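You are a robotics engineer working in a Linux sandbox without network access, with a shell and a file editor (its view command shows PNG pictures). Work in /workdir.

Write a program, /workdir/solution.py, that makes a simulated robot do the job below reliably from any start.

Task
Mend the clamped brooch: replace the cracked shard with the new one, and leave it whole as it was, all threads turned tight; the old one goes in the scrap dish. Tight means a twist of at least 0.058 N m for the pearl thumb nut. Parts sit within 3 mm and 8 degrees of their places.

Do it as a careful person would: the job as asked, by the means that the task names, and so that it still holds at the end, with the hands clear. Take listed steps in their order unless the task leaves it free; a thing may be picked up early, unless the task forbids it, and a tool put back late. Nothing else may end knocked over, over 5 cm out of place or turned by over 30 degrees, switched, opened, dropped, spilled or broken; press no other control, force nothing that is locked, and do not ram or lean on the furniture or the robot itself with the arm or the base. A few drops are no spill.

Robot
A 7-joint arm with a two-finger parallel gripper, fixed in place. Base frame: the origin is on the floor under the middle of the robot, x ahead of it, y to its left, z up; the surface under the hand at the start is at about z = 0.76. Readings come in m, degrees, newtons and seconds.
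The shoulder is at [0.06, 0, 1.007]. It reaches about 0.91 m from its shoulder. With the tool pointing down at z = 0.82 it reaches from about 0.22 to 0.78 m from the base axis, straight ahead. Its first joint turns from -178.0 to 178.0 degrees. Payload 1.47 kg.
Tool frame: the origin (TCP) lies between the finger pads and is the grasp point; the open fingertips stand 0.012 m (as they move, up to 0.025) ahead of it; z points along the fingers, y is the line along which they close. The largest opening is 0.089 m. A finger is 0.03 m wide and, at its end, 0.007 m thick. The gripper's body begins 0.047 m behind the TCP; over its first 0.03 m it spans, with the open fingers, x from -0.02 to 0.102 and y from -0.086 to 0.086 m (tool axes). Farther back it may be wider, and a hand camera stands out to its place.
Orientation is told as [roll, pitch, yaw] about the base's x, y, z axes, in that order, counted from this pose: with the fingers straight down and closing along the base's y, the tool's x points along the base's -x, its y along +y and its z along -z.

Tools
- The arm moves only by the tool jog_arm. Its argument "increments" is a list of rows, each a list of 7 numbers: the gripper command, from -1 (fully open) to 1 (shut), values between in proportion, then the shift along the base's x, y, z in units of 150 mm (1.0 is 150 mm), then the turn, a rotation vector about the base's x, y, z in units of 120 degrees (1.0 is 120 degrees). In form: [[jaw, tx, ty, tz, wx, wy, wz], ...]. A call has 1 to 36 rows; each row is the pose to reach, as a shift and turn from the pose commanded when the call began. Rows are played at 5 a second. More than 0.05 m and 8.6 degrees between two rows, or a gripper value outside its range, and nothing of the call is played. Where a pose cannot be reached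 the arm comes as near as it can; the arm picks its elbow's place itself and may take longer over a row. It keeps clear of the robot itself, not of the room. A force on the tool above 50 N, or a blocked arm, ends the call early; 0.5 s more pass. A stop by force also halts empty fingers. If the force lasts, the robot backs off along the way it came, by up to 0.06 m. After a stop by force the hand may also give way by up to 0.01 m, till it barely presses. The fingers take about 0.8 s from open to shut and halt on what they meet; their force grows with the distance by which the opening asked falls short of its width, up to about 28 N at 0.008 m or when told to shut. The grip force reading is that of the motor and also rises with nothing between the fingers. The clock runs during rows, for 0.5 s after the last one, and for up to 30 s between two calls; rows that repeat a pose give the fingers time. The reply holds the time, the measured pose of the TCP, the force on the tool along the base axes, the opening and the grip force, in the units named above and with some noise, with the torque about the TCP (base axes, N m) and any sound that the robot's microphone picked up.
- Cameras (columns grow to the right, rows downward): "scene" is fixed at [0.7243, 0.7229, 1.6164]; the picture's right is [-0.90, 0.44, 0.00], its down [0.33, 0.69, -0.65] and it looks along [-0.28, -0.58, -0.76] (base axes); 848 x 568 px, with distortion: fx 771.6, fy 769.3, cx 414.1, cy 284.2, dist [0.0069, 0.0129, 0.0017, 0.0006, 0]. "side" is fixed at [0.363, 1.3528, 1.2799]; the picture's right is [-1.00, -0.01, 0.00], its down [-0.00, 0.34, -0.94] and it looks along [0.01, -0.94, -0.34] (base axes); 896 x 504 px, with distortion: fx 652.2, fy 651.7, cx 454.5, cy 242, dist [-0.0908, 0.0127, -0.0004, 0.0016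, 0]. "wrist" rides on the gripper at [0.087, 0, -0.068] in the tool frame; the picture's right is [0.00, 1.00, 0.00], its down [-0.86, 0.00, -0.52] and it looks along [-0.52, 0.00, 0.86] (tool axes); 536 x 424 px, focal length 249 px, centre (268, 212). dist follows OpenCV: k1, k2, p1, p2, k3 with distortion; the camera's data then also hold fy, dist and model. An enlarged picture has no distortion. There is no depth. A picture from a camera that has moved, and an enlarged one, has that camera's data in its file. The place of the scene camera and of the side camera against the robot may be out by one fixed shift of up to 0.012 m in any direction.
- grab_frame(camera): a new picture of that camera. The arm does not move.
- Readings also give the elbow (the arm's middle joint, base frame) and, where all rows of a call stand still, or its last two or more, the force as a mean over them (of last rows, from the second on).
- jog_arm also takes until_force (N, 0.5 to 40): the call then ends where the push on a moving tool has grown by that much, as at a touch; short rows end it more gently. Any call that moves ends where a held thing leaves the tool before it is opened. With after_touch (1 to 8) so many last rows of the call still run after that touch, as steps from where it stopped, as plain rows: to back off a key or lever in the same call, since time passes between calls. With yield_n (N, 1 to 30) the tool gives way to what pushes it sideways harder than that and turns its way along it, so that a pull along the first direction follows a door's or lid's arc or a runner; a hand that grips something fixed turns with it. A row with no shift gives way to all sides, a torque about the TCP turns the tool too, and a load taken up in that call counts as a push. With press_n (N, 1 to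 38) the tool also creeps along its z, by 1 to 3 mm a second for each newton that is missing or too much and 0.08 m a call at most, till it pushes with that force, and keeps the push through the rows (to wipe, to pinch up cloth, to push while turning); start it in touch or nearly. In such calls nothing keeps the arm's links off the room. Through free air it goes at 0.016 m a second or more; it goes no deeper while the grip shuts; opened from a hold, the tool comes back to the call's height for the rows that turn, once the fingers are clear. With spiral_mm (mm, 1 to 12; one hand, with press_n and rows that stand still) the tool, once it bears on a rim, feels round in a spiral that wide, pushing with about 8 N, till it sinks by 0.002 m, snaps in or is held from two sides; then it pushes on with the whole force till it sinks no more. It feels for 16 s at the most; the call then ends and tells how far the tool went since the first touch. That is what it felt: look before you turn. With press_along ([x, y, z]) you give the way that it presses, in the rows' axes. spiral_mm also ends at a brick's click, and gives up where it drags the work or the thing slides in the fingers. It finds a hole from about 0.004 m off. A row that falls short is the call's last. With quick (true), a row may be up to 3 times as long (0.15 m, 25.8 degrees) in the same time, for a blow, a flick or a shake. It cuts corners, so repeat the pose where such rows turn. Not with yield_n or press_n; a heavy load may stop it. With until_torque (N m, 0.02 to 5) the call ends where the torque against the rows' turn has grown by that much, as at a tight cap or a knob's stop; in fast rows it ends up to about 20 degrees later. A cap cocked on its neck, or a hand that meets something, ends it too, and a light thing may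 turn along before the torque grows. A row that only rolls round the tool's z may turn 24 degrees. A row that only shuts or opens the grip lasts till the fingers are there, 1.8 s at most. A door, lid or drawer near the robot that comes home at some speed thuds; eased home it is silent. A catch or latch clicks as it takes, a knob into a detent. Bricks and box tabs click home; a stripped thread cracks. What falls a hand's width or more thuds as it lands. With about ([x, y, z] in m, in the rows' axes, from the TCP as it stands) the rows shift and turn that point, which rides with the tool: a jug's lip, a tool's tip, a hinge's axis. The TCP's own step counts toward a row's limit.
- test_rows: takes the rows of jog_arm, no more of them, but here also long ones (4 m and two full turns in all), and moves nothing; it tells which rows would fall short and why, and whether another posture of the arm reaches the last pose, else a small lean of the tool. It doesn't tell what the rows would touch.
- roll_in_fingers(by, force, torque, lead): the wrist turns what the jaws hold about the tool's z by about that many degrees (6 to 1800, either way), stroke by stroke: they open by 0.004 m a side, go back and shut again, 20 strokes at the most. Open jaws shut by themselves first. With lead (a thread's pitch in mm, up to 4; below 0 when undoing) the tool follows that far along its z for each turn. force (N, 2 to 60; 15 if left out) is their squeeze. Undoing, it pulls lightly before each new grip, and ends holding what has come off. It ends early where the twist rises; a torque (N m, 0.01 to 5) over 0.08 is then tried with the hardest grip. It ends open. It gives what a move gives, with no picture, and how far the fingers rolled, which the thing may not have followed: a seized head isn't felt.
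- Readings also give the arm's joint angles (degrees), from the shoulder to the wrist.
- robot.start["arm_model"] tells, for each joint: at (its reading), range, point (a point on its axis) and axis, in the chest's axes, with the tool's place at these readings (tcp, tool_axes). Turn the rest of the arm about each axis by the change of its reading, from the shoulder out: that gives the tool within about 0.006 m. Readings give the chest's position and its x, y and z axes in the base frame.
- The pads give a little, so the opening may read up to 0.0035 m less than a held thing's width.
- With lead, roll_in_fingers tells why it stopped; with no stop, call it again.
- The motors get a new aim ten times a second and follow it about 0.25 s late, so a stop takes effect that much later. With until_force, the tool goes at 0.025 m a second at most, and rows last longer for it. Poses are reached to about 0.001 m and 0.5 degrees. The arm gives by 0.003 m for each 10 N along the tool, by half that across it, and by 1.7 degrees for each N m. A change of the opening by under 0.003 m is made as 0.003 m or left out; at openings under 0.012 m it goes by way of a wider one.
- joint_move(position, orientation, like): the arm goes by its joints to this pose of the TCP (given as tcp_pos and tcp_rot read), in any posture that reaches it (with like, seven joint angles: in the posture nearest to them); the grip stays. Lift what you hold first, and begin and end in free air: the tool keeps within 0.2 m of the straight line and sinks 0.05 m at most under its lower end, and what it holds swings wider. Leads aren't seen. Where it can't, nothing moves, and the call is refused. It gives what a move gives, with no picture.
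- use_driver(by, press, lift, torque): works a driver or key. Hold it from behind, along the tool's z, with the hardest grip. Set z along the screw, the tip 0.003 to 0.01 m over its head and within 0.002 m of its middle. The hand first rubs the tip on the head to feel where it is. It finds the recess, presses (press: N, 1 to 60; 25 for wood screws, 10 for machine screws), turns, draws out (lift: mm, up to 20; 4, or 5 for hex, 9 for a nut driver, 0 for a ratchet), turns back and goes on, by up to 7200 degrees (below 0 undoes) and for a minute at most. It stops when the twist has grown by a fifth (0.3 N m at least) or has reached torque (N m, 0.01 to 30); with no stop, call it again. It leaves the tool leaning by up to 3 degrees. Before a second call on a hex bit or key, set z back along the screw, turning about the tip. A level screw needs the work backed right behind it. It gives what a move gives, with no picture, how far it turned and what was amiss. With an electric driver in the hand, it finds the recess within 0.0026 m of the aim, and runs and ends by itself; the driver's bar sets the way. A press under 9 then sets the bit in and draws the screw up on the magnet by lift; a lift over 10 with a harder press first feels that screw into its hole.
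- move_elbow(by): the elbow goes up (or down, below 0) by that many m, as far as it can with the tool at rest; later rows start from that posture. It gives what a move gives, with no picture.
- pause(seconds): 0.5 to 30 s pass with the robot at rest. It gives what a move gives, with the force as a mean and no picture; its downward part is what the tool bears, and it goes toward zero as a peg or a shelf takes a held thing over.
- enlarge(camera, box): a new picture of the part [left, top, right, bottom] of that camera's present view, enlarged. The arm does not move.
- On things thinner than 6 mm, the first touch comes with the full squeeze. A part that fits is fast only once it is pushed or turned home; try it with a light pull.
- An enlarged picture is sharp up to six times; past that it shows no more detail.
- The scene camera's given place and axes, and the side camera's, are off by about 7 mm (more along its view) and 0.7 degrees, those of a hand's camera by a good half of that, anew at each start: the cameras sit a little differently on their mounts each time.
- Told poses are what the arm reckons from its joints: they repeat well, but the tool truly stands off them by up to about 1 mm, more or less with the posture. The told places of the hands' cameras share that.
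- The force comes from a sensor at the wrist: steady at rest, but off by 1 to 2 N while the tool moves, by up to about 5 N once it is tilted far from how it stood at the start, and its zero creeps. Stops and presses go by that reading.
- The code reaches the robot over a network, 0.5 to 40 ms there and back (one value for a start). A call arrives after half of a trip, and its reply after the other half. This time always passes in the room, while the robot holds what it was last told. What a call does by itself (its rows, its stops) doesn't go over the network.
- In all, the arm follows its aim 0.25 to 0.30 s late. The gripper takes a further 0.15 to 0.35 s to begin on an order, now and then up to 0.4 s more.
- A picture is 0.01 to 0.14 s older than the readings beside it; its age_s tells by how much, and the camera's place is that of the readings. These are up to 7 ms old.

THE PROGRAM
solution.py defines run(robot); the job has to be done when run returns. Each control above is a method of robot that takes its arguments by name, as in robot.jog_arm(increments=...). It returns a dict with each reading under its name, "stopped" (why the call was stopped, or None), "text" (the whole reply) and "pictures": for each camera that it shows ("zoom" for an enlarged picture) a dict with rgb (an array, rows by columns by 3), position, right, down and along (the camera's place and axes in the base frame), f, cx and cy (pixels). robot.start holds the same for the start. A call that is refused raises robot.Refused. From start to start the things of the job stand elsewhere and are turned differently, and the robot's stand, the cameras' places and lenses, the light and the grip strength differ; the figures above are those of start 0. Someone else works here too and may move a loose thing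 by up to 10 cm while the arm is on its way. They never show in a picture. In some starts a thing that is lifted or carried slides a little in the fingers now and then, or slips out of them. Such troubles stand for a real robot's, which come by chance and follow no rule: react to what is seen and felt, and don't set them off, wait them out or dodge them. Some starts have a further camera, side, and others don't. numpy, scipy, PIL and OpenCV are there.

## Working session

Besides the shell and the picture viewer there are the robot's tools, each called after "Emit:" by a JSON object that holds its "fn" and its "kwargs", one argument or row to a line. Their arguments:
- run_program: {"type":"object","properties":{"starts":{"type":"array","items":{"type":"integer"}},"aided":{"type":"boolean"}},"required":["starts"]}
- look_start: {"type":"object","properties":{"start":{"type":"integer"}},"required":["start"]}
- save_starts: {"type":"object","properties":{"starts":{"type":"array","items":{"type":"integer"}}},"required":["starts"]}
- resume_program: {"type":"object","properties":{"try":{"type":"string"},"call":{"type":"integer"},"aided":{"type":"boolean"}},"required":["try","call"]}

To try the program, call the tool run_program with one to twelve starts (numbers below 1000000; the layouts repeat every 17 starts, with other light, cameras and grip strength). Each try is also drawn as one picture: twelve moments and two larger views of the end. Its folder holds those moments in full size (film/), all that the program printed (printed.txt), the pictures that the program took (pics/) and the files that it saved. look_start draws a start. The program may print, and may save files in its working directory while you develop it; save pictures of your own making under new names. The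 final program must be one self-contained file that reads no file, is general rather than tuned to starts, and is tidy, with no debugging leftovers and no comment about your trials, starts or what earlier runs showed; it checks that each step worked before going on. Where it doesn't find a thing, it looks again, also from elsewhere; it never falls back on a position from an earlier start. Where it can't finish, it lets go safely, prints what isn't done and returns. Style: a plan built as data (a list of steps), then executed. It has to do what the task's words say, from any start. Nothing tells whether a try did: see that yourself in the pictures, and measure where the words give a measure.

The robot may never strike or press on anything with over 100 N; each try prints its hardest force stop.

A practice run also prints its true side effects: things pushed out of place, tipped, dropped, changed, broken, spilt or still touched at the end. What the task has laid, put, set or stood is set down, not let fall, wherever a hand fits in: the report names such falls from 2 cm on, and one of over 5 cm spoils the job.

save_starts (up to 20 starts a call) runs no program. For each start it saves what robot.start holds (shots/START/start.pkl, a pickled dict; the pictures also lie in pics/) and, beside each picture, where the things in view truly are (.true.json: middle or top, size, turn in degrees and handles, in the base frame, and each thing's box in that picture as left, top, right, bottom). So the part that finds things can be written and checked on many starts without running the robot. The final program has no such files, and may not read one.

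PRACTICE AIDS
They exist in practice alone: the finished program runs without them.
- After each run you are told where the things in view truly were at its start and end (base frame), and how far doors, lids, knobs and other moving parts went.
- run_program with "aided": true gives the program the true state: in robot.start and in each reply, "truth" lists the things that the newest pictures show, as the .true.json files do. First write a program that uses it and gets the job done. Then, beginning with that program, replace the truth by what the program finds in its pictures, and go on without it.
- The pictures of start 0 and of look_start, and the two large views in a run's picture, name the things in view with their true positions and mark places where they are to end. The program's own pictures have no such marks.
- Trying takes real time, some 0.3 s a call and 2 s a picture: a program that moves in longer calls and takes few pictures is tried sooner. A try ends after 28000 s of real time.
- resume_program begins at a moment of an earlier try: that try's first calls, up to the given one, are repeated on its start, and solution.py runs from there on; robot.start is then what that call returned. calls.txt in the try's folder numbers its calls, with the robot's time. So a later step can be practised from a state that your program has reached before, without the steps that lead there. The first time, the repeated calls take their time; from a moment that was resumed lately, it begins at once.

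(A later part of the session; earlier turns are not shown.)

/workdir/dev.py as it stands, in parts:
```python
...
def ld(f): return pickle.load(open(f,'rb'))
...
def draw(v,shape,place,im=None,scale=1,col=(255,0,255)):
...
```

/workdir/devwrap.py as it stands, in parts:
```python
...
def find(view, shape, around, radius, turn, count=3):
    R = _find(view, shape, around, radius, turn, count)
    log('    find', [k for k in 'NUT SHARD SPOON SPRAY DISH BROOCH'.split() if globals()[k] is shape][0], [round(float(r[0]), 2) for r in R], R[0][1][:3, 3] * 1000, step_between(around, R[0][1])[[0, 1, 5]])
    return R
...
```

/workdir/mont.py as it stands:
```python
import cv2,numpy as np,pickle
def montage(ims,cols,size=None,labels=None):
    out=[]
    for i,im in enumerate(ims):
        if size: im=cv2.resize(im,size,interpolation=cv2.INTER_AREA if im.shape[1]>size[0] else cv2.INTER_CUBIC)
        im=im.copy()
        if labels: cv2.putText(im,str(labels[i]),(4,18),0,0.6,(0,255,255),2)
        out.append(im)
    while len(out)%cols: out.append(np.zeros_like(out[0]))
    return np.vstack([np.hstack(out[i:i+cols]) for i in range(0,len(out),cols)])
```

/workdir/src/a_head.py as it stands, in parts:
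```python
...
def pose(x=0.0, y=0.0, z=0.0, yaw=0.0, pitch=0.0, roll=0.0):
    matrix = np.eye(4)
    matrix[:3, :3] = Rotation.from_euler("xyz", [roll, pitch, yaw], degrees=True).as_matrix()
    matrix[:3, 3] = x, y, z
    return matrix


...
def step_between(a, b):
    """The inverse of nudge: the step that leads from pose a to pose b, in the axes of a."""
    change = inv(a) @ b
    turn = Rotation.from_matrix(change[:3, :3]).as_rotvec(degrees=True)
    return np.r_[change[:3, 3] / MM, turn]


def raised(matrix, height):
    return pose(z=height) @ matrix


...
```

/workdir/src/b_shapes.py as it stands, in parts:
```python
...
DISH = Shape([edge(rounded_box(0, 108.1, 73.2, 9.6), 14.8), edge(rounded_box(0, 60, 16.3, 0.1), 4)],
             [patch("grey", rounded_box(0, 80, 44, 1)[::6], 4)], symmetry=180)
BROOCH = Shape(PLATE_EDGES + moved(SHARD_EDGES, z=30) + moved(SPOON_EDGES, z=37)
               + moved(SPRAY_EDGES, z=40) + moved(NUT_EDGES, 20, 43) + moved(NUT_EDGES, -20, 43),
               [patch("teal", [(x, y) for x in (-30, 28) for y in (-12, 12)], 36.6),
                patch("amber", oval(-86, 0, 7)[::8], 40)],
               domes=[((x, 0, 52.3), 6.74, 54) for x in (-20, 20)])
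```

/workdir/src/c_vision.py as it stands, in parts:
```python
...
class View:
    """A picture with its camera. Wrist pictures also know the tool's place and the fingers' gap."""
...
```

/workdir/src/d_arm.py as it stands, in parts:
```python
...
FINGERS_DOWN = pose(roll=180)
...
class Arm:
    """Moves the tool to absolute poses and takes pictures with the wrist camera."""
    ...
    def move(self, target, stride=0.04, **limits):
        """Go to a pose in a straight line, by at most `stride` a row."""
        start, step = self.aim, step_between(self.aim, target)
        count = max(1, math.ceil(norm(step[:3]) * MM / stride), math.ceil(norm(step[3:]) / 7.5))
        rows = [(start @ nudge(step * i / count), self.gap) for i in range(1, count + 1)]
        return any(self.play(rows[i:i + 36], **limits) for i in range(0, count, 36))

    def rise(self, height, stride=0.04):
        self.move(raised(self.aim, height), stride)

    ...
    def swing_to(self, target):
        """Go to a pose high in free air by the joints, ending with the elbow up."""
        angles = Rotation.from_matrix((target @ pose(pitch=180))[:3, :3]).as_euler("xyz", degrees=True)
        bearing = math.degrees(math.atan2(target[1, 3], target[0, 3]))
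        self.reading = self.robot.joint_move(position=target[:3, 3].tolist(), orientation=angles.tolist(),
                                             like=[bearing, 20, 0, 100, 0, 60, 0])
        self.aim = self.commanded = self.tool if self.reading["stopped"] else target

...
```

Emit:
{"fn": "run_program", "kwargs": {
  "starts": [103,113,124,139]
}}

```text
start 103: the program ran to its end; ended at 431 s after 215 calls; force stops 0; side effects: none; picture: runs/023_start103/film.png
truly, at the start (base frame, m): new shard middle [0.4, 0.498, 0.774], turned -71.0 degrees; jewelled spoon middle [0.5, 0.485, 0.798], turned -90.0 degrees; leaf spray middle [0.5, 0.513, 0.806], turned -90.0 degrees; pearl thumb nut middle [0.5, 0.533, 0.811], turned -90.0 degrees; pearl thumb nut middle [0.5, 0.493, 0.811], turned -90.0 degrees; cracked shard middle [0.5, 0.513, 0.793], turned -90.0 degrees; scrap dish top [0.375, 0.616, 0.764], turned -97.0 degrees; wood blank middle [0.6, 0.25, 0.763], turned -87.0 degrees
truly, at the end (base frame, m): new shard middle [0.4, 0.498, 0.774], turned -71.0 degrees; jewelled spoon middle [0.51, 0.226, 0.764], turned -90.0 degrees; leaf spray middle [0.38, 0.293, 0.766], turned -90.0 degrees; pearl thumb nut middle [0.41, 0.383, 0.768], turned -58.0 degrees; pearl thumb nut middle [0.45, 0.313, 0.768], turned -53.0 degrees; cracked shard middle [0.375, 0.617, 0.767], turned -98.0 degrees; scrap dish top [0.375, 0.616, 0.764], turned -97.0 degrees; scrap dish middle [0.375, 0.616, 0.768], turned -97.0 degrees; shard rest middle [0.4, 0.498, 0.765], turned -75.0 degrees; polishing cloth middle [0.66, 0.59, 0.761], its own corners [[0.582, 0.653, 0.761], [0.596, 0.515, 0.761], [0.734, 0.531, 0.761], [0.718, 0.668, 0.761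]], 96% lying open; wood blank middle [0.6, 0.36, 0.763], turned -94.0 degrees; pliers middle [0.798, 0.568, 0.768], turned -85.0 degrees
truly, parts that move: dial turns from 0 (shut) to 355 (open) degrees: 0 at the start, 0 to 0 on the way, 0 at the end; cement box flap turns from 0 (shut) to 150 (open) degrees: -0 at the start, -0 to -0 on the way, -0 at the end
scrap cracked shard: the scrap dish has been moved
scrap cracked shard: the cracked shard is not in the scrap dish
scrap cracked shard: the fingers met something above the cracked shard
scrap cracked shard: the fingers met something above the cracked shard
scrap cracked shard: the fingers met something above the cracked shard
Not done: scrap cracked shard, mount new shard, mount spoon, mount leaf spray, screw on inner nut, screw on outer nut, prove tight inner nut, prove tight outer nut, inspect

start 113: the program ran to its end; ended at 757 s after 349 calls; force stops 0; side effects: none; picture: runs/023_start113/film.png
truly, at the start (base frame, m): new shard middle [0.54, -0.02, 0.774], turned -131.0 degrees; jewelled spoon middle [0.626, -0.081, 0.798], turned -135.0 degrees; leaf spray middle [0.646, -0.061, 0.806], turned -135.0 degrees; pearl thumb nut middle [0.66, -0.047, 0.811], turned -135.0 degrees; pearl thumb nut middle [0.631, -0.076, 0.811], turned -135.0 degrees; cracked shard middle [0.646, -0.061, 0.793], turned -135.0 degrees; scrap dish top [0.646, 0.072, 0.764], turned -137.0 degrees; shard rest middle [0.54, -0.02, 0.765], turned -135.0 degrees; scrap dish middle [0.646, 0.072, 0.768], turned -137.0 degrees
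truly, at the end (base frame, m): new shard middle [0.646, -0.062, 0.793], turned 45.0 degrees; jewelled spoon middle [0.627, -0.081, 0.798], turned -135.0 degrees; leaf spray middle [0.646, -0.062, 0.806], turned -135.0 degrees; pearl thumb nut middle [0.66, -0.047, 0.811], turned -85.0 degrees; pearl thumb nut middle [0.631, -0.076, 0.811], turned -77.0 degrees; cracked shard middle [0.646, 0.072, 0.767], turned -138.0 degrees; scrap dish top [0.646, 0.072, 0.764], turned -137.0 degrees; shard rest middle [0.54, -0.02, 0.765], turned -135.0 degrees; wood blank middle [0.608, -0.24, 0.763], turned -139.0 degrees; scrap dish middle [0.646, 0.072, 0.768], turned -137.0 degrees; polishing cloth middle [0.813, -0.12, 0.761], its own corners [[0.802, -0.02, 0.761], [0.715, -0.128, 0.761], [0.824, -0.214, 0.761], [0.91, -0.106, 0.761]], 96% lying open; wood blank middle [0.53, -0.318, 0.763], turned -132.0 degrees; sponge middle [0.615, -0.375, 0.776]; glue brush middle [0.718, -0.392, 0.765], turned -127.0 degrees; pliers middle [0.895, -0.233, 0.768], turned -130.0 degrees; magnifying glass middle [0.827, -0.431, 0.769], turned -131.0 degrees
truly, parts that move: dial turns from 0 (shut) to 355 (open) degrees: 0 at the start, 0 to 0 on the way, 0 at the end; cement box flap turns from 0 (shut) to 150 (open) degrees: -0 at the start, -0 to -0 on the way, -0 at the end
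The brooch is mended.

start 124: the program ran to its end; ended at 43 s after 30 calls; force stops 0; side effects: none; picture: runs/023_start124/film.png
truly, at the start (base frame, m): new shard middle [0.432, 0.389, 0.774], turned -83.0 degrees; jewelled spoon middle [0.55, 0.385, 0.798], turned -90.0 degrees; leaf spray middle [0.55, 0.413, 0.806], turned -90.0 degrees; pearl thumb nut middle [0.55, 0.433, 0.811], turned -90.0 degrees; pearl thumb nut middle [0.55, 0.393, 0.811], turned -90.0 degrees; cracked shard middle [0.55, 0.413, 0.793], turned -90.0 degrees; scrap dish top [0.461, 0.537, 0.764], turned -8.0 degrees; shard rest middle [0.432, 0.389, 0.765], turned -87.0 degrees; scrap dish middle [0.461, 0.537, 0.768], turned -8.0 degrees
truly, at the end (base frame, m): new shard middle [0.432, 0.389, 0.774], turned -83.0 degrees; jewelled spoon middle [0.55, 0.385, 0.798], turned -90.0 degrees; leaf spray middle [0.55, 0.413, 0.806], turned -90.0 degrees; pearl thumb nut middle [0.55, 0.433, 0.811], turned -90.0 degrees; pearl thumb nut middle [0.55, 0.393, 0.811], turned -90.0 degrees; cracked shard middle [0.55, 0.413, 0.793], turned -90.0 degrees; scrap dish top [0.461, 0.537, 0.764], turned -8.0 degrees; scrap dish middle [0.461, 0.537, 0.768], turned -8.0 degrees; shard rest middle [0.432, 0.389, 0.765], turned -87.0 degrees; polishing cloth middle [0.71, 0.49, 0.761], its own corners [[0.632, 0.553, 0.761], [0.646, 0.415, 0.761], [0.784, 0.431, 0.761], [0.768, 0.568, 0.761]], 96% lying open; wood blank middle [0.65, 0.26, 0.763], turned -94.0 degrees; pliers middle [0.848, 0.468, 0.768], turned -85.0 degrees; wood blank middle [0.65, 0.15, 0.763], turned -87.0 degrees; sponge middle [0.75, 0.17, 0.776]; glue brush middle [0.835, 0.23, 0.765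], turned -82.0 degrees
truly, parts that move: cement box flap turns from 0 (shut) to 150 (open) degrees: -0 at the start, -0 to -0 on the way, -0 at the end; dial turns from 0 (shut) to 355 (open) degrees: 0 at the start, 0 to 0 on the way, 0 at the end
locate scrap dish: row 1 steps farther than a row can; nothing moved
withdraw: row 1 steps farther than a row can; nothing moved
Not done: locate scrap dish, set aside outer nut, set aside inner nut, set aside leaf spray, set aside spoon, scrap cracked shard, mount new shard, mount spoon, mount leaf spray, screw on inner nut, screw on outer nut, prove tight inner nut, prove tight outer nut, inspect

start 139: the program ran to its end; ended at 44 s after 30 calls; force stops 0; side effects: none; picture: runs/023_start139/film.png
truly, at the start (base frame, m): new shard middle [0.283, 0.329, 0.774], turned -94.0 degrees; jewelled spoon middle [0.4, 0.435, 0.798], turned -90.0 degrees; leaf spray middle [0.4, 0.463, 0.806], turned -90.0 degrees; pearl thumb nut middle [0.4, 0.483, 0.811], turned -90.0 degrees; pearl thumb nut middle [0.4, 0.443, 0.811], turned -90.0 degrees; cracked shard middle [0.4, 0.463, 0.793], turned -90.0 degrees; scrap dish top [0.286, 0.557, 0.764], turned -104.0 degrees
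truly, at the end (base frame, m): new shard middle [0.283, 0.329, 0.774], turned -94.0 degrees; jewelled spoon middle [0.4, 0.435, 0.798], turned -90.0 degrees; leaf spray middle [0.4, 0.463, 0.806], turned -90.0 degrees; pearl thumb nut middle [0.4, 0.483, 0.811], turned -90.0 degrees; pearl thumb nut middle [0.4, 0.443, 0.811], turned -90.0 degrees; cracked shard middle [0.4, 0.463, 0.793], turned -90.0 degrees; scrap dish top [0.286, 0.557, 0.764], turned -104.0 degrees; shard rest middle [0.283, 0.329, 0.765], turned -98.0 degrees; scrap dish middle [0.286, 0.557, 0.768], turned -104.0 degrees; wood blank middle [0.5, 0.31, 0.763], turned -94.0 degrees; wood blank middle [0.5, 0.2, 0.763], turned -87.0 degrees; polishing cloth middle [0.56, 0.54, 0.761], its own corners [[0.482, 0.603, 0.761], [0.496, 0.465, 0.761], [0.634, 0.481, 0.761], [0.618, 0.618, 0.761]], 96% lying open; sponge middle [0.6, 0.22, 0.776]; glue brush middle [0.685, 0.28, 0.765], turned -82.0 degrees
truly, parts that move: dial turns from 0 (shut) to 355 (open) degrees: 0 at the start, 0 to 0 on the way, 0 at the end; cement box flap turns from 0 (shut) to 150 (open) degrees: -0 at the start, -0 to -0 on the way, -0 at the end
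locate scrap dish: row 1 steps farther than a row can; nothing moved
withdraw: row 1 steps farther than a row can; nothing moved
Not done: locate scrap dish, set aside outer nut, set aside inner nut, set aside leaf spray, set aside spoon, scrap cracked shard, mount new shard, mount spoon, mount leaf spray, screw on inner nut, screw on outer nut, prove tight inner nut, prove tight outer nut, inspect
```

```bash
cd /workdir; cut -c1-170 runs/023_start139/log.txt | grep -v LOOK; echo; grep -A30 "STEP locate new" runs/023_start113/log.txt | cut -c1-170 | head -14; grep -E "find SHARD" runs/023_start113/log.txt | head -3
```

```text
STEP find brooch after call 0 0.0
    find BROOCH [0.41, 0.34, 0.33] [402.2 462.9 760. ] [6.9 5.8 0.2]
STEP survey table after call 2 4.5
   jog 3 5.8 3 [] z 220.1 e [ 0.4 -0.8  0.1] F [0.4, 0.0, 0.0] w 0.0888 0.1 
   jog 5 7.2 3 [] z 220.2 e [-0.6 -0.6  0.2] F [0.1, -0.3, -0.2] w 0.0888 0.1 
   jog 7 8.7 4 [] z 220.2 e [-0.3 -0.1  0.2] F [0.0, 0.1, 0.2] w 0.0888 0.0 
   jog 9 10.7 1 [] z 220.1 e [-0.3  0.2  0.1] F [-0.1, 0.1, -0.1] w 0.0 23.4 
   jog 10 13.3 6 [] z 98.5 e [1.  0.2 0.5] F [0.0, 0.0, -0.2] w 0.0 22.6 
   jog 11 14.2 2 [] z 40.1 e [0.8 0.3 0.6] F [-0.1, -0.1, 0.0] w 0.0 22.8 
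   jog 12 17.9 26 ['until_force'] z 24.0 e [ 0.2 -0.1 14.5] F [0.3, 0.1, 0.3] w 0.0 22.5 stopped in row 16: the force on the tool changed by as much as was asked; the com
    find SHARD [0.59, 0.57, 0.34] [280.4 317.7 770.2] [-144.9  122.2  179. ]
    find SHARD [0.58, 0.56, 0.37] [279.9 323.6 770.2] [-139.   122.7  179.3]
    find SHARD [0.54, 0.3, 0.27] [279.3 331.1 770.2] [-131.5  123.3  174.5]
    find DISH [0.79, 0.57, 0.57] [284.8 557.5 759.5] [ 94.9 117.1 -14.3]
    find DISH [0.27, 0.25, 0.24] [153.8 323.6 759.5] [-138.6  248.8   90.1]
    find DISH [0.33, 0.27, 0.22] [152.5 212.4 759.5] [-249.8  250.5   90. ]
STEP measure brooch after call 12 17.9
   jog 13 22.4 2 [] z 96.0 e [ 0.4  0.5 -1.5] F [-0.1, -0.1, 0.0] w 0.0 22.6 
   jog 14 23.6 3 [] z 157.8 e [ 0.3  0.4 -1.7] F [0.1, 0.1, 0.0] w 0.0 22.7 
   jog 15 25.3 1 [] z 159.4 e [ 0.2 -0.  -0.1] F [0.1, 0.2, -0.1] w 0.0888 0.1 
    find BROOCH [0.36] [402.4 461.2 759.5] [-1.7 -0.2  0.1]
   jog 17 28.0 10 [] z 119.3 e [ 0.   0.3 -0.2] F [0.1, 0.1, -0.1] w 0.0888 0.0 
    find BROOCH [0.29] [401.7 460.8 759.5] [-2.1  0.6  0.6]
   jog 19 30.6 10 [] z 119.0 e [-0.3  0.8 -0.5] F [-0.1, -0.3, -0.3] w 0.0888 0.0 
    find BROOCH [0.34] [403.6 464.8 759.5] [ 1.9 -1.4 -0.2]
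   jog 21 33.3 10 [] z 119.4 e [-0.3  0.2 -0.1] F [0.1, 0.2, -0.2] w 0.0888 0.0 
    find BROOCH [0.3] [401.5 465.4 759.5] [ 2.5  0.7 -1.2]
   jog 23 36.1 10 [] z 99.1 e [-0.   0.2 -0.4] F [0.0, 0.1, -0.2] w 0.0888 0.0 
    find BROOCH [0.33] [403.6 461.3 759.5] [-1.6 -1.4  0.5]
STEP locate new shard after call 24 36.1
   jog 25 41.8 24 [] z 120.6 e [0.1 0.2 0.4] F [0.3, 0.0, -0.1] w 0.0888 0.2 
    find SHARD [0.73, 0.41, 0.28] [283.1 329.1 770.2] [-11.5   2.5  -3.7]
    find SHARD [0.27, 0.24, 0.23] [283.2 331.1 759.5] [-13.5   2.6  -6.7]
STEP locate scrap dish after call 27 41.8
   jog 28 43.5 23 [] z 118.5 e [   8.8 -132.1    9. ] F [0.1, 0.0, -0.1] w 0.0888 0.0 
   jog 29 43.5 1 [] z 118.5 e [   8.8 -132.1    9. ] F [0.1, 0.0, -0.1] w 0.0888 0.0 
   jog 30 43.5 2 [] z 118.5 e [   8.8 -132.1  -41. ] F [0.1, 0.0, -0.1] w 0.0888 0.0 

STEP locate new shard after call 24 34.2
   jog 25 39.8 24 [] z 121.0 e [-0.5  0.2  0.3] F [0.4, -0.3, 0.2] w 0.0889 0.0 
  LOOK 10 call 26
    find SHARD [0.74, 0.39, 0.28] [540.6 -19.9 770.7] [-0.7 -1.  -0.8]
  LOOK 11 call 27
    find SHARD [0.33, 0.29, 0.24] [546.6 -14.7 760. ] [-8.6  0.3  3.1]
STEP locate scrap dish after call 27 39.8
   jog 28 45.2 24 [] z 110.1 e [ 0.1 -0.   0.1] F [0.0, -0.3, 0.4] w 0.0889 0.0 
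  LOOK 12 call 29
    find DISH [0.66, 0.66, 0.61] [655.6  80.5 760. ] [15.1 -0.4 -0.7]
STEP set aside outer nut after call 29 45.2
   jog 30 47.0 6 [] z 97.6 e [-0.1  0.5 -0.4] F [-0.2, -0.2, 0.4] w 0.0889 0.0 
   jog 31 47.8 1 [] z 95.0 e [-0.4  0.5 -0. ] F [0.2, -0.2, 0.1] w 0.0889 0.2 
   jog 32 49.0 1 [] z 94.9 e [-0.1  0.4 -0.1] F [-0.1, -0.2, 0.1] w 0.0211 0.0 
    find SHARD [0.76, 0.48, 0.44] [540.8 -21.1 770.7] [ -44.9  103.  -175.6]
    find SHARD [0.71, 0.35, 0.35] [539.6 -20.5 770.7] [-45.4 104.3   3.8]
    find SHARD [0.35, 0.33, 0.33] [ 601.5 -229.4  770.7] [-151.2  -86.1  172.5]
```

```bash
cd /workdir && sed -n '/STEP scrap/,$p' runs/023_start103/log.txt | cut -c1-150 | grep -vE "jog .* \[\] " | head -40
```

```text
STEP scrap cracked shard after call 155 355.2
   jog 160 365.0 21 ['until_force'] z 55.2 e [ 0.2 -0.1  0.6] F [-0.1, 0.1, -0.3] w 0.058 0.0 
  LOOK 17 call 162
    find SHARD [0.83, 0.43, 0.2] [500.1 513.1 790. ] [ 0.2  0.  -0.1]
  LOOK 18 call 166
    find DISH [0.76, 0.65, 0.54] [374.7 616.1 760. ] [-0.1  0.2  0.1]
  LOOK 19 call 169
    find DISH [0.38, 0.28, 0.23] [375.4 614.  760. ] [-2.  -0.9  0.5]
SETBACK <run_path>.Setback: the scrap dish has been moved
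  LOOK 20 call 172
    find DISH [0.78, 0.67, 0.54] [375.2 616.1 760. ] [ 0.1 -0.5 -0. ]
  LOOK 21 call 175
    find DISH [0.53, 0.34, 0.26] [375.3 616.2 760. ] [ 0.1 -0.1 -0.2]
   jog 177 385.4 24 ['until_force'] z 32.0 e [ 0.2  0.2 13.4] F [-0.2, -0.2, 0.1] w 0.0439 26.8 stopped in row 16: the force on the tool changed by as
  LOOK 22 call 183
    find SHARD [0.77, 0.39, 0.37] [375.2 616.6 764. ] [ 0.5  0.1 -1.6]
  LOOK 23 call 184
    find DISH [0.4, 0.28, 0.24] [374.2 616.7 760. ] [ 0.5  1.1 -1.7]
SETBACK <run_path>.Setback: the cracked shard is not in the scrap dish
  LOOK 24 call 187
    find SHARD [0.83, 0.45, 0.36] [375.2 616.5 764. ] [-0.1 -0.1 -0. ]
  LOOK 25 call 188
    find SHARD [0.69, 0.35, 0.35] [375.6 616.1 760. ] [-0.4 -0.5  0.3]
   jog 192 402.2 21 ['until_force'] z 37.5 e [0.2 0.1 8.9] F [-0.1, -0.3, 0.4] w 0.058 0.4 stopped in row 16: the force on the tool changed by as much
SETBACK <run_path>.Setback: the fingers met something above the cracked shard
  LOOK 26 call 197
    find SHARD [0.79, 0.44, 0.34] [375.2 616.7 764. ] [0.2 0.1 0.1]
  LOOK 27 call 198
    find SHARD [0.7, 0.38, 0.37] [375.6 616.3 760. ] [-0.1 -0.4  0.3]
   jog 202 415.1 21 ['until_force'] z 37.7 e [0.1 0.1 9.1] F [0.0, -0.2, 0.5] w 0.058 0.6 stopped in row 16: the force on the tool changed by as much 
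SETBACK <run_path>.Setback: the fingers met something above the cracked shard
  LOOK 28 call 207
    find SHARD [0.85, 0.45, 0.35] [375.2 616.6 764. ] [-0.1 -0.  -0.1]
  LOOK 29 call 208
    find SHARD [0.69, 0.38, 0.37] [375.6 616.1 760. ] [-0.5 -0.5  0.2]
   jog 212 427.6 21 ['until_force'] z 37.5 e [ 0.7 -0.2  8.9] F [-0.2, -0.4, 0.4] w 0.058 0.0 stopped in row 16: the force on the tool changed by as m
SETBACK <run_path>.Setback: the fingers met something above the cracked shard
```

```bash
cd /workdir && export OMP_NUM_THREADS=1 OPENBLAS_NUM_THREADS=1 && tail -4 runs/023_start139/calls.txt | cut -c1-250; grep "find DISH" runs/023_start113/log.txt; cat >> dev.py <<'E'
def mv(run,n):
    p=ld(f'runs/{run}/{n:03d}.pkl'); v=View(p,p['T'][:3,3],p['gap'],p['e']); v.raw=p['rgb']; v.name=f'{run}/{n}'; return v
E
cat > t8.py <<'E'
from dev import *
ims=[]
for run,n,X in (('023_start113',2,pose(.646,.072,.76,43)),('023_start113',12,pose(.646,.072,.76,43)),('023_start103',18,pose(.375,.616,.76,83)),('023_start103',19,pose(.375,.616,.76,83)),('023_start103',23,pose(.375,.616,.76,83)),('023_start103',1,None)):
    v=mv(run,n)
    if X is None: S=BROOCH; s,X=find(v,S,pose(.5,.513,.76,90),.02,3)[0]
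    else: S=DISH; s,X=find(v,S,X,.01,3)[0]
    print(s,X[:2,3]); ims.append(draw(v,S,X))
cv2.imwrite('v/a.png',montage(ims,3,(536,424)))
E
python3 t8.py
```

```text
25 41.8 s jog_arm
26 41.8 s enlarge
27 41.9 s enlarge
28 43.5 s jog_arm
    find DISH [0.89, 0.68, 0.63] [644.4  70.4 760. ] [92.9 93.1 -2. ]
    find DISH [0.62, 0.35, 0.25] [640.3  68.2 760. ] [88.4 94.5 -2.5]
    find DISH [0.33, 0.21, 0.2] [ 588.8 -237.3  760. ] [-165.8  -82.6   -3.9]
    find DISH [0.66, 0.66, 0.61] [655.6  80.5 760. ] [15.1 -0.4 -0.7]
    find DISH [0.8, 0.58, 0.56] [645.9  71.8 760. ] [-13.    0.2  -0.1]
    find DISH [0.55, 0.38, 0.37] [646.3  72.1 760. ] [ 0.5 -0.1  0.1]
    find DISH [0.46, 0.35, 0.35] [649.1  74.4 760. ] [ 4.1 -0.3  0. ]
0.8941980188052666 [0.64 0.07]
0.8588006764030283 [0.65 0.07]
0.7613660930341893 [0.37 0.62]
0.5190380493068751 [0.38 0.62]
0.39255110764360474 [0.37 0.62]
0.6690825226646852 [0.51 0.52]
```

View /workdir/v/a.png

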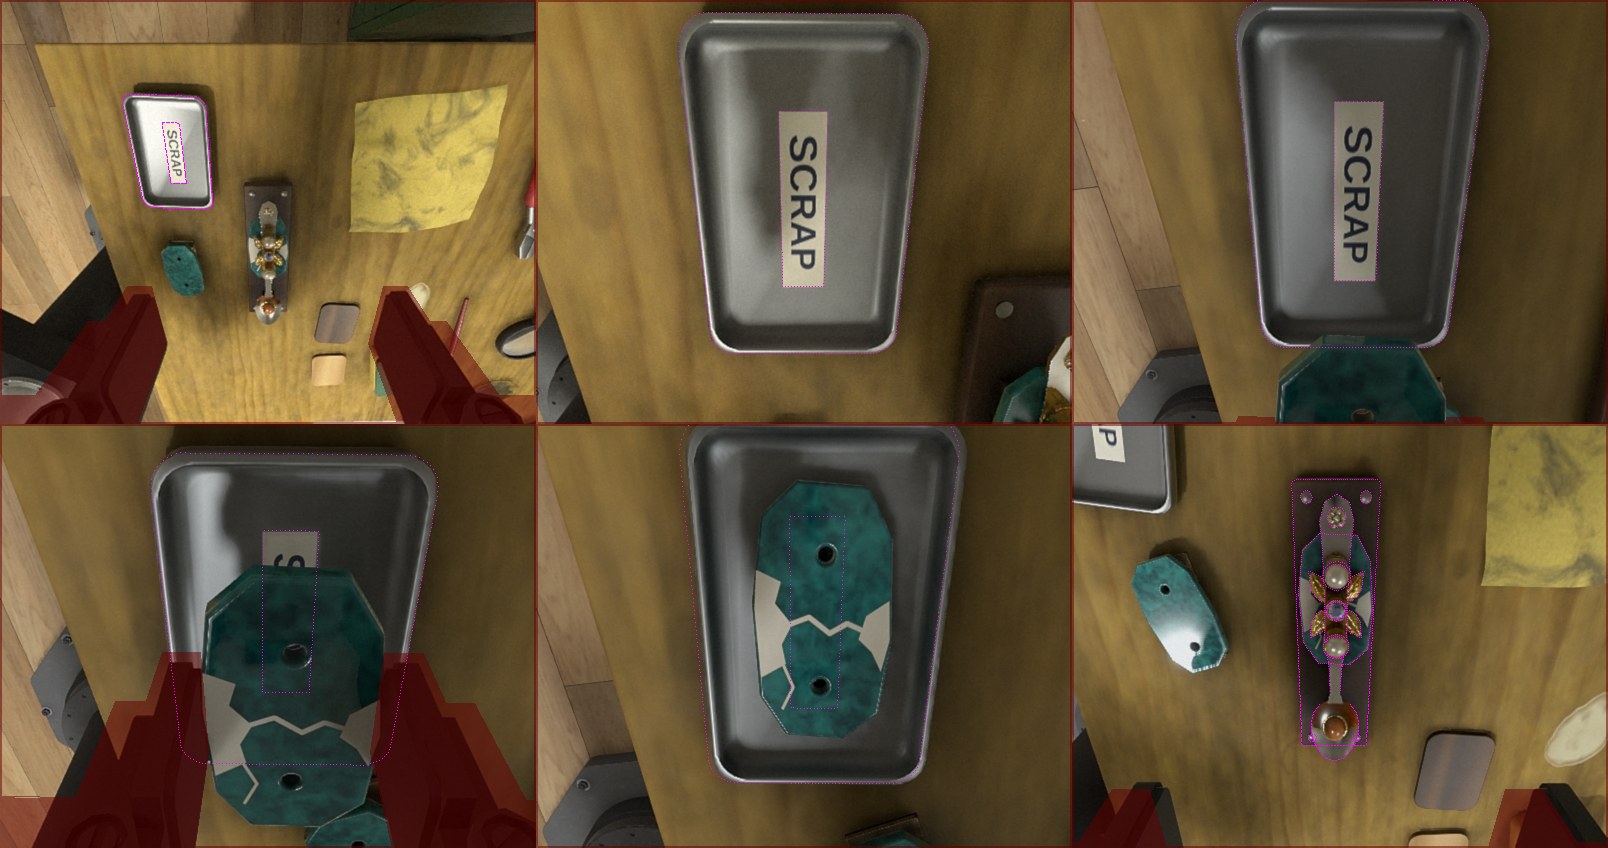

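```bash
cd /workdir && cat src/a_head.py src/b_shapes.py src/c_vision.py src/d_arm.py > solution.py && cat >> solution.py <<'E'
def run(robot):
    r=robot.grab_frame(camera="wrist"); r2=robot.pause(seconds=.5); r2["pictures"]=r["pictures"]; robot.start=r2
    a=Arm(robot); print(r2["joint angles"], r2["tcp_rot"])
    t=pose(.275,.505,.87,75.7)@FINGERS_DOWN
    a.move(t); print(a.reading["text"], a.reading["stopped"]); T=a.tool
    r=robot.jog_arm(increments=[[-1,0,0,0,0,0,0]]*2); print(r["tcp_pos"],r["tcp_rot"])
    a.reading=r; a.aim=a.commanded=a.tool; a.rise(.08); print(a.reading["tcp_pos"],a.reading["tcp_rot"])
    a.swing_to(raised(t,.08)); print(a.reading["joint angles"],a.reading["time"],step_between(a.tool,raised(t,.08)))
    a.move(pose(.6,.6,.87,75.7)@FINGERS_DOWN); print(a.reading["text"][:500], a.reading["stopped"])
    r=robot.jog_arm(increments=[[-1,0,0,0,0,0,0]]*2); print(r["tcp_pos"],r["tcp_rot"])
    r=robot.jog_arm(increments=[[-1,-.2,-.2,0,0,0,0]]*2); print(r["tcp_pos"],r["tcp_rot"])
E
```

```text
(no output)
```

Emit:
{"fn": "resume_program", "kwargs": {
  "try": "023_start139",
  "call": 27
}}

```text
start 139: the program ran to its end; ended at 57 s after 9 calls; force stops 0; side effects: none; picture: runs/024_start139/film.png
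truly, at the start (base frame, m): new shard middle [0.283, 0.329, 0.774], turned -94.0 degrees; jewelled spoon middle [0.4, 0.435, 0.798], turned -90.0 degrees; leaf spray middle [0.4, 0.463, 0.806], turned -90.0 degrees; pearl thumb nut middle [0.4, 0.483, 0.811], turned -90.0 degrees; pearl thumb nut middle [0.4, 0.443, 0.811], turned -90.0 degrees; cracked shard middle [0.4, 0.463, 0.793], turned -90.0 degrees; scrap dish top [0.286, 0.557, 0.764], turned -104.0 degrees
truly, at the end (base frame, m): new shard middle [0.283, 0.329, 0.774], turned -94.0 degrees; jewelled spoon middle [0.4, 0.435, 0.798], turned -90.0 degrees; leaf spray middle [0.4, 0.463, 0.806], turned -90.0 degrees; pearl thumb nut middle [0.4, 0.483, 0.811], turned -90.0 degrees; pearl thumb nut middle [0.4, 0.443, 0.811], turned -90.0 degrees; cracked shard middle [0.4, 0.463, 0.793], turned -90.0 degrees; scrap dish top [0.286, 0.557, 0.764], turned -104.0 degrees; polishing cloth middle [0.56, 0.54, 0.761], its own corners [[0.482, 0.603, 0.761], [0.496, 0.465, 0.761], [0.634, 0.481, 0.761], [0.618, 0.618, 0.761]], 96% lying open; scrap dish middle [0.286, 0.557, 0.768], turned -104.0 degrees; pliers middle [0.698, 0.518, 0.768], turned -85.0 degrees; wood blank middle [0.5, 0.31, 0.763], turned -94.0 degrees; shard rest middle [0.283, 0.329, 0.765], turned -98.0 degrees; wood blank middle [0.5, 0.2, 0.763], turned -87.0 degrees; sponge middle [0.6, 0.22, 0.776]; glue brush middle [0.685, 0.28, 0.765], turned -82.0 degrees; magnifying glass middle [0.79, 0.33, 0.769], turned -86.0 degrees
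truly, parts that move: dial turns from 0 (shut) to 355 (open) degrees: 0 at the start, 0 to 0 on the way, 0 at the end; cement box flap turns from 0 (shut) to 150 (open) degrees: -0 at the start, -0 to -0 on the way, -0 at the end
[-30.9, 42.0, 96.9, 131.8, -47.5, 64.2, -175.4] [0.0, 0.0, 89.1]
time: 44.4
tcp_pos: [0.2804, 0.3731, 0.8785]
tcp_rot: [0.2, 0.0, 108.2]
force: [0.1, 0.0, 0.0]
wrist_torque: [-0.01, 0.02, 0.0]
width: 0.0888
finger_force: 0.2
joint angles: [-8.2, 107.2, 117.3, 124.9, -89.2, 121.9, -175.5]
elbow: [0.351, 0.0051, 0.944]
out of reach, approached as far as the arm can: row 4 (row 4: joint 7 at its end (1 is at the shoulder); short by 0.009 m and 10.0 degrees)
joints allow a turn about the tool's z of: [350.0, 0.0]
chest position: [-0.0, -0.0, 1.0068]
chest axes: [[1.0, 0.0, 0.0], [0.0, 1.0, 0.0], [0.0, 0.0, 1.0]] None
[0.2802, 0.3731, 0.8786] [0.1, 0.1, 108.3]
[0.2803, 0.3724, 0.9586] [0.1, 0.1, 108.3]
[61.7, 16.0, 6.0, 99.5, -2.0, 64.5, -7.5] 51.9 [-4.84936008e-01  1.22155829e-01 -9.95742032e-02  1.99999797e-01
 -3.49065850e-04  1.99999797e-01]
time: 54.6
tcp_pos: [0.4874, 0.5666, 0.8983]
tcp_rot: [0.1, 0.0, -104.2]
force: [0.2, 0.2, -0.1]
wrist_torque: [-0.03, 0.02, 0.0]
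width: 0.0888
finger_force: 0.0
joint angles: [52.5, 69.5, 3.0, 19.4, -3.0, 91.2, -22.3]
elbow: [0.2359, 0.234, 1.0611]
out of reach, approached as far as the arm can: row 6 (row 6: the arm is stretched; short by 0.004 m and 0.0 degrees)
joints allow a turn about the tool's z of: [200.0, -150.0]
chest position: [-0.0, -0.0, 1.0068]
chest axes: [[1.0, 0.0, 0.0], [0.0,  None
[0.4873, 0.5665, 0.8982] [0.1, -0.1, -104.2]
[0.4576, 0.5365, 0.8976] [0.1, 0.0, -104.2]
```

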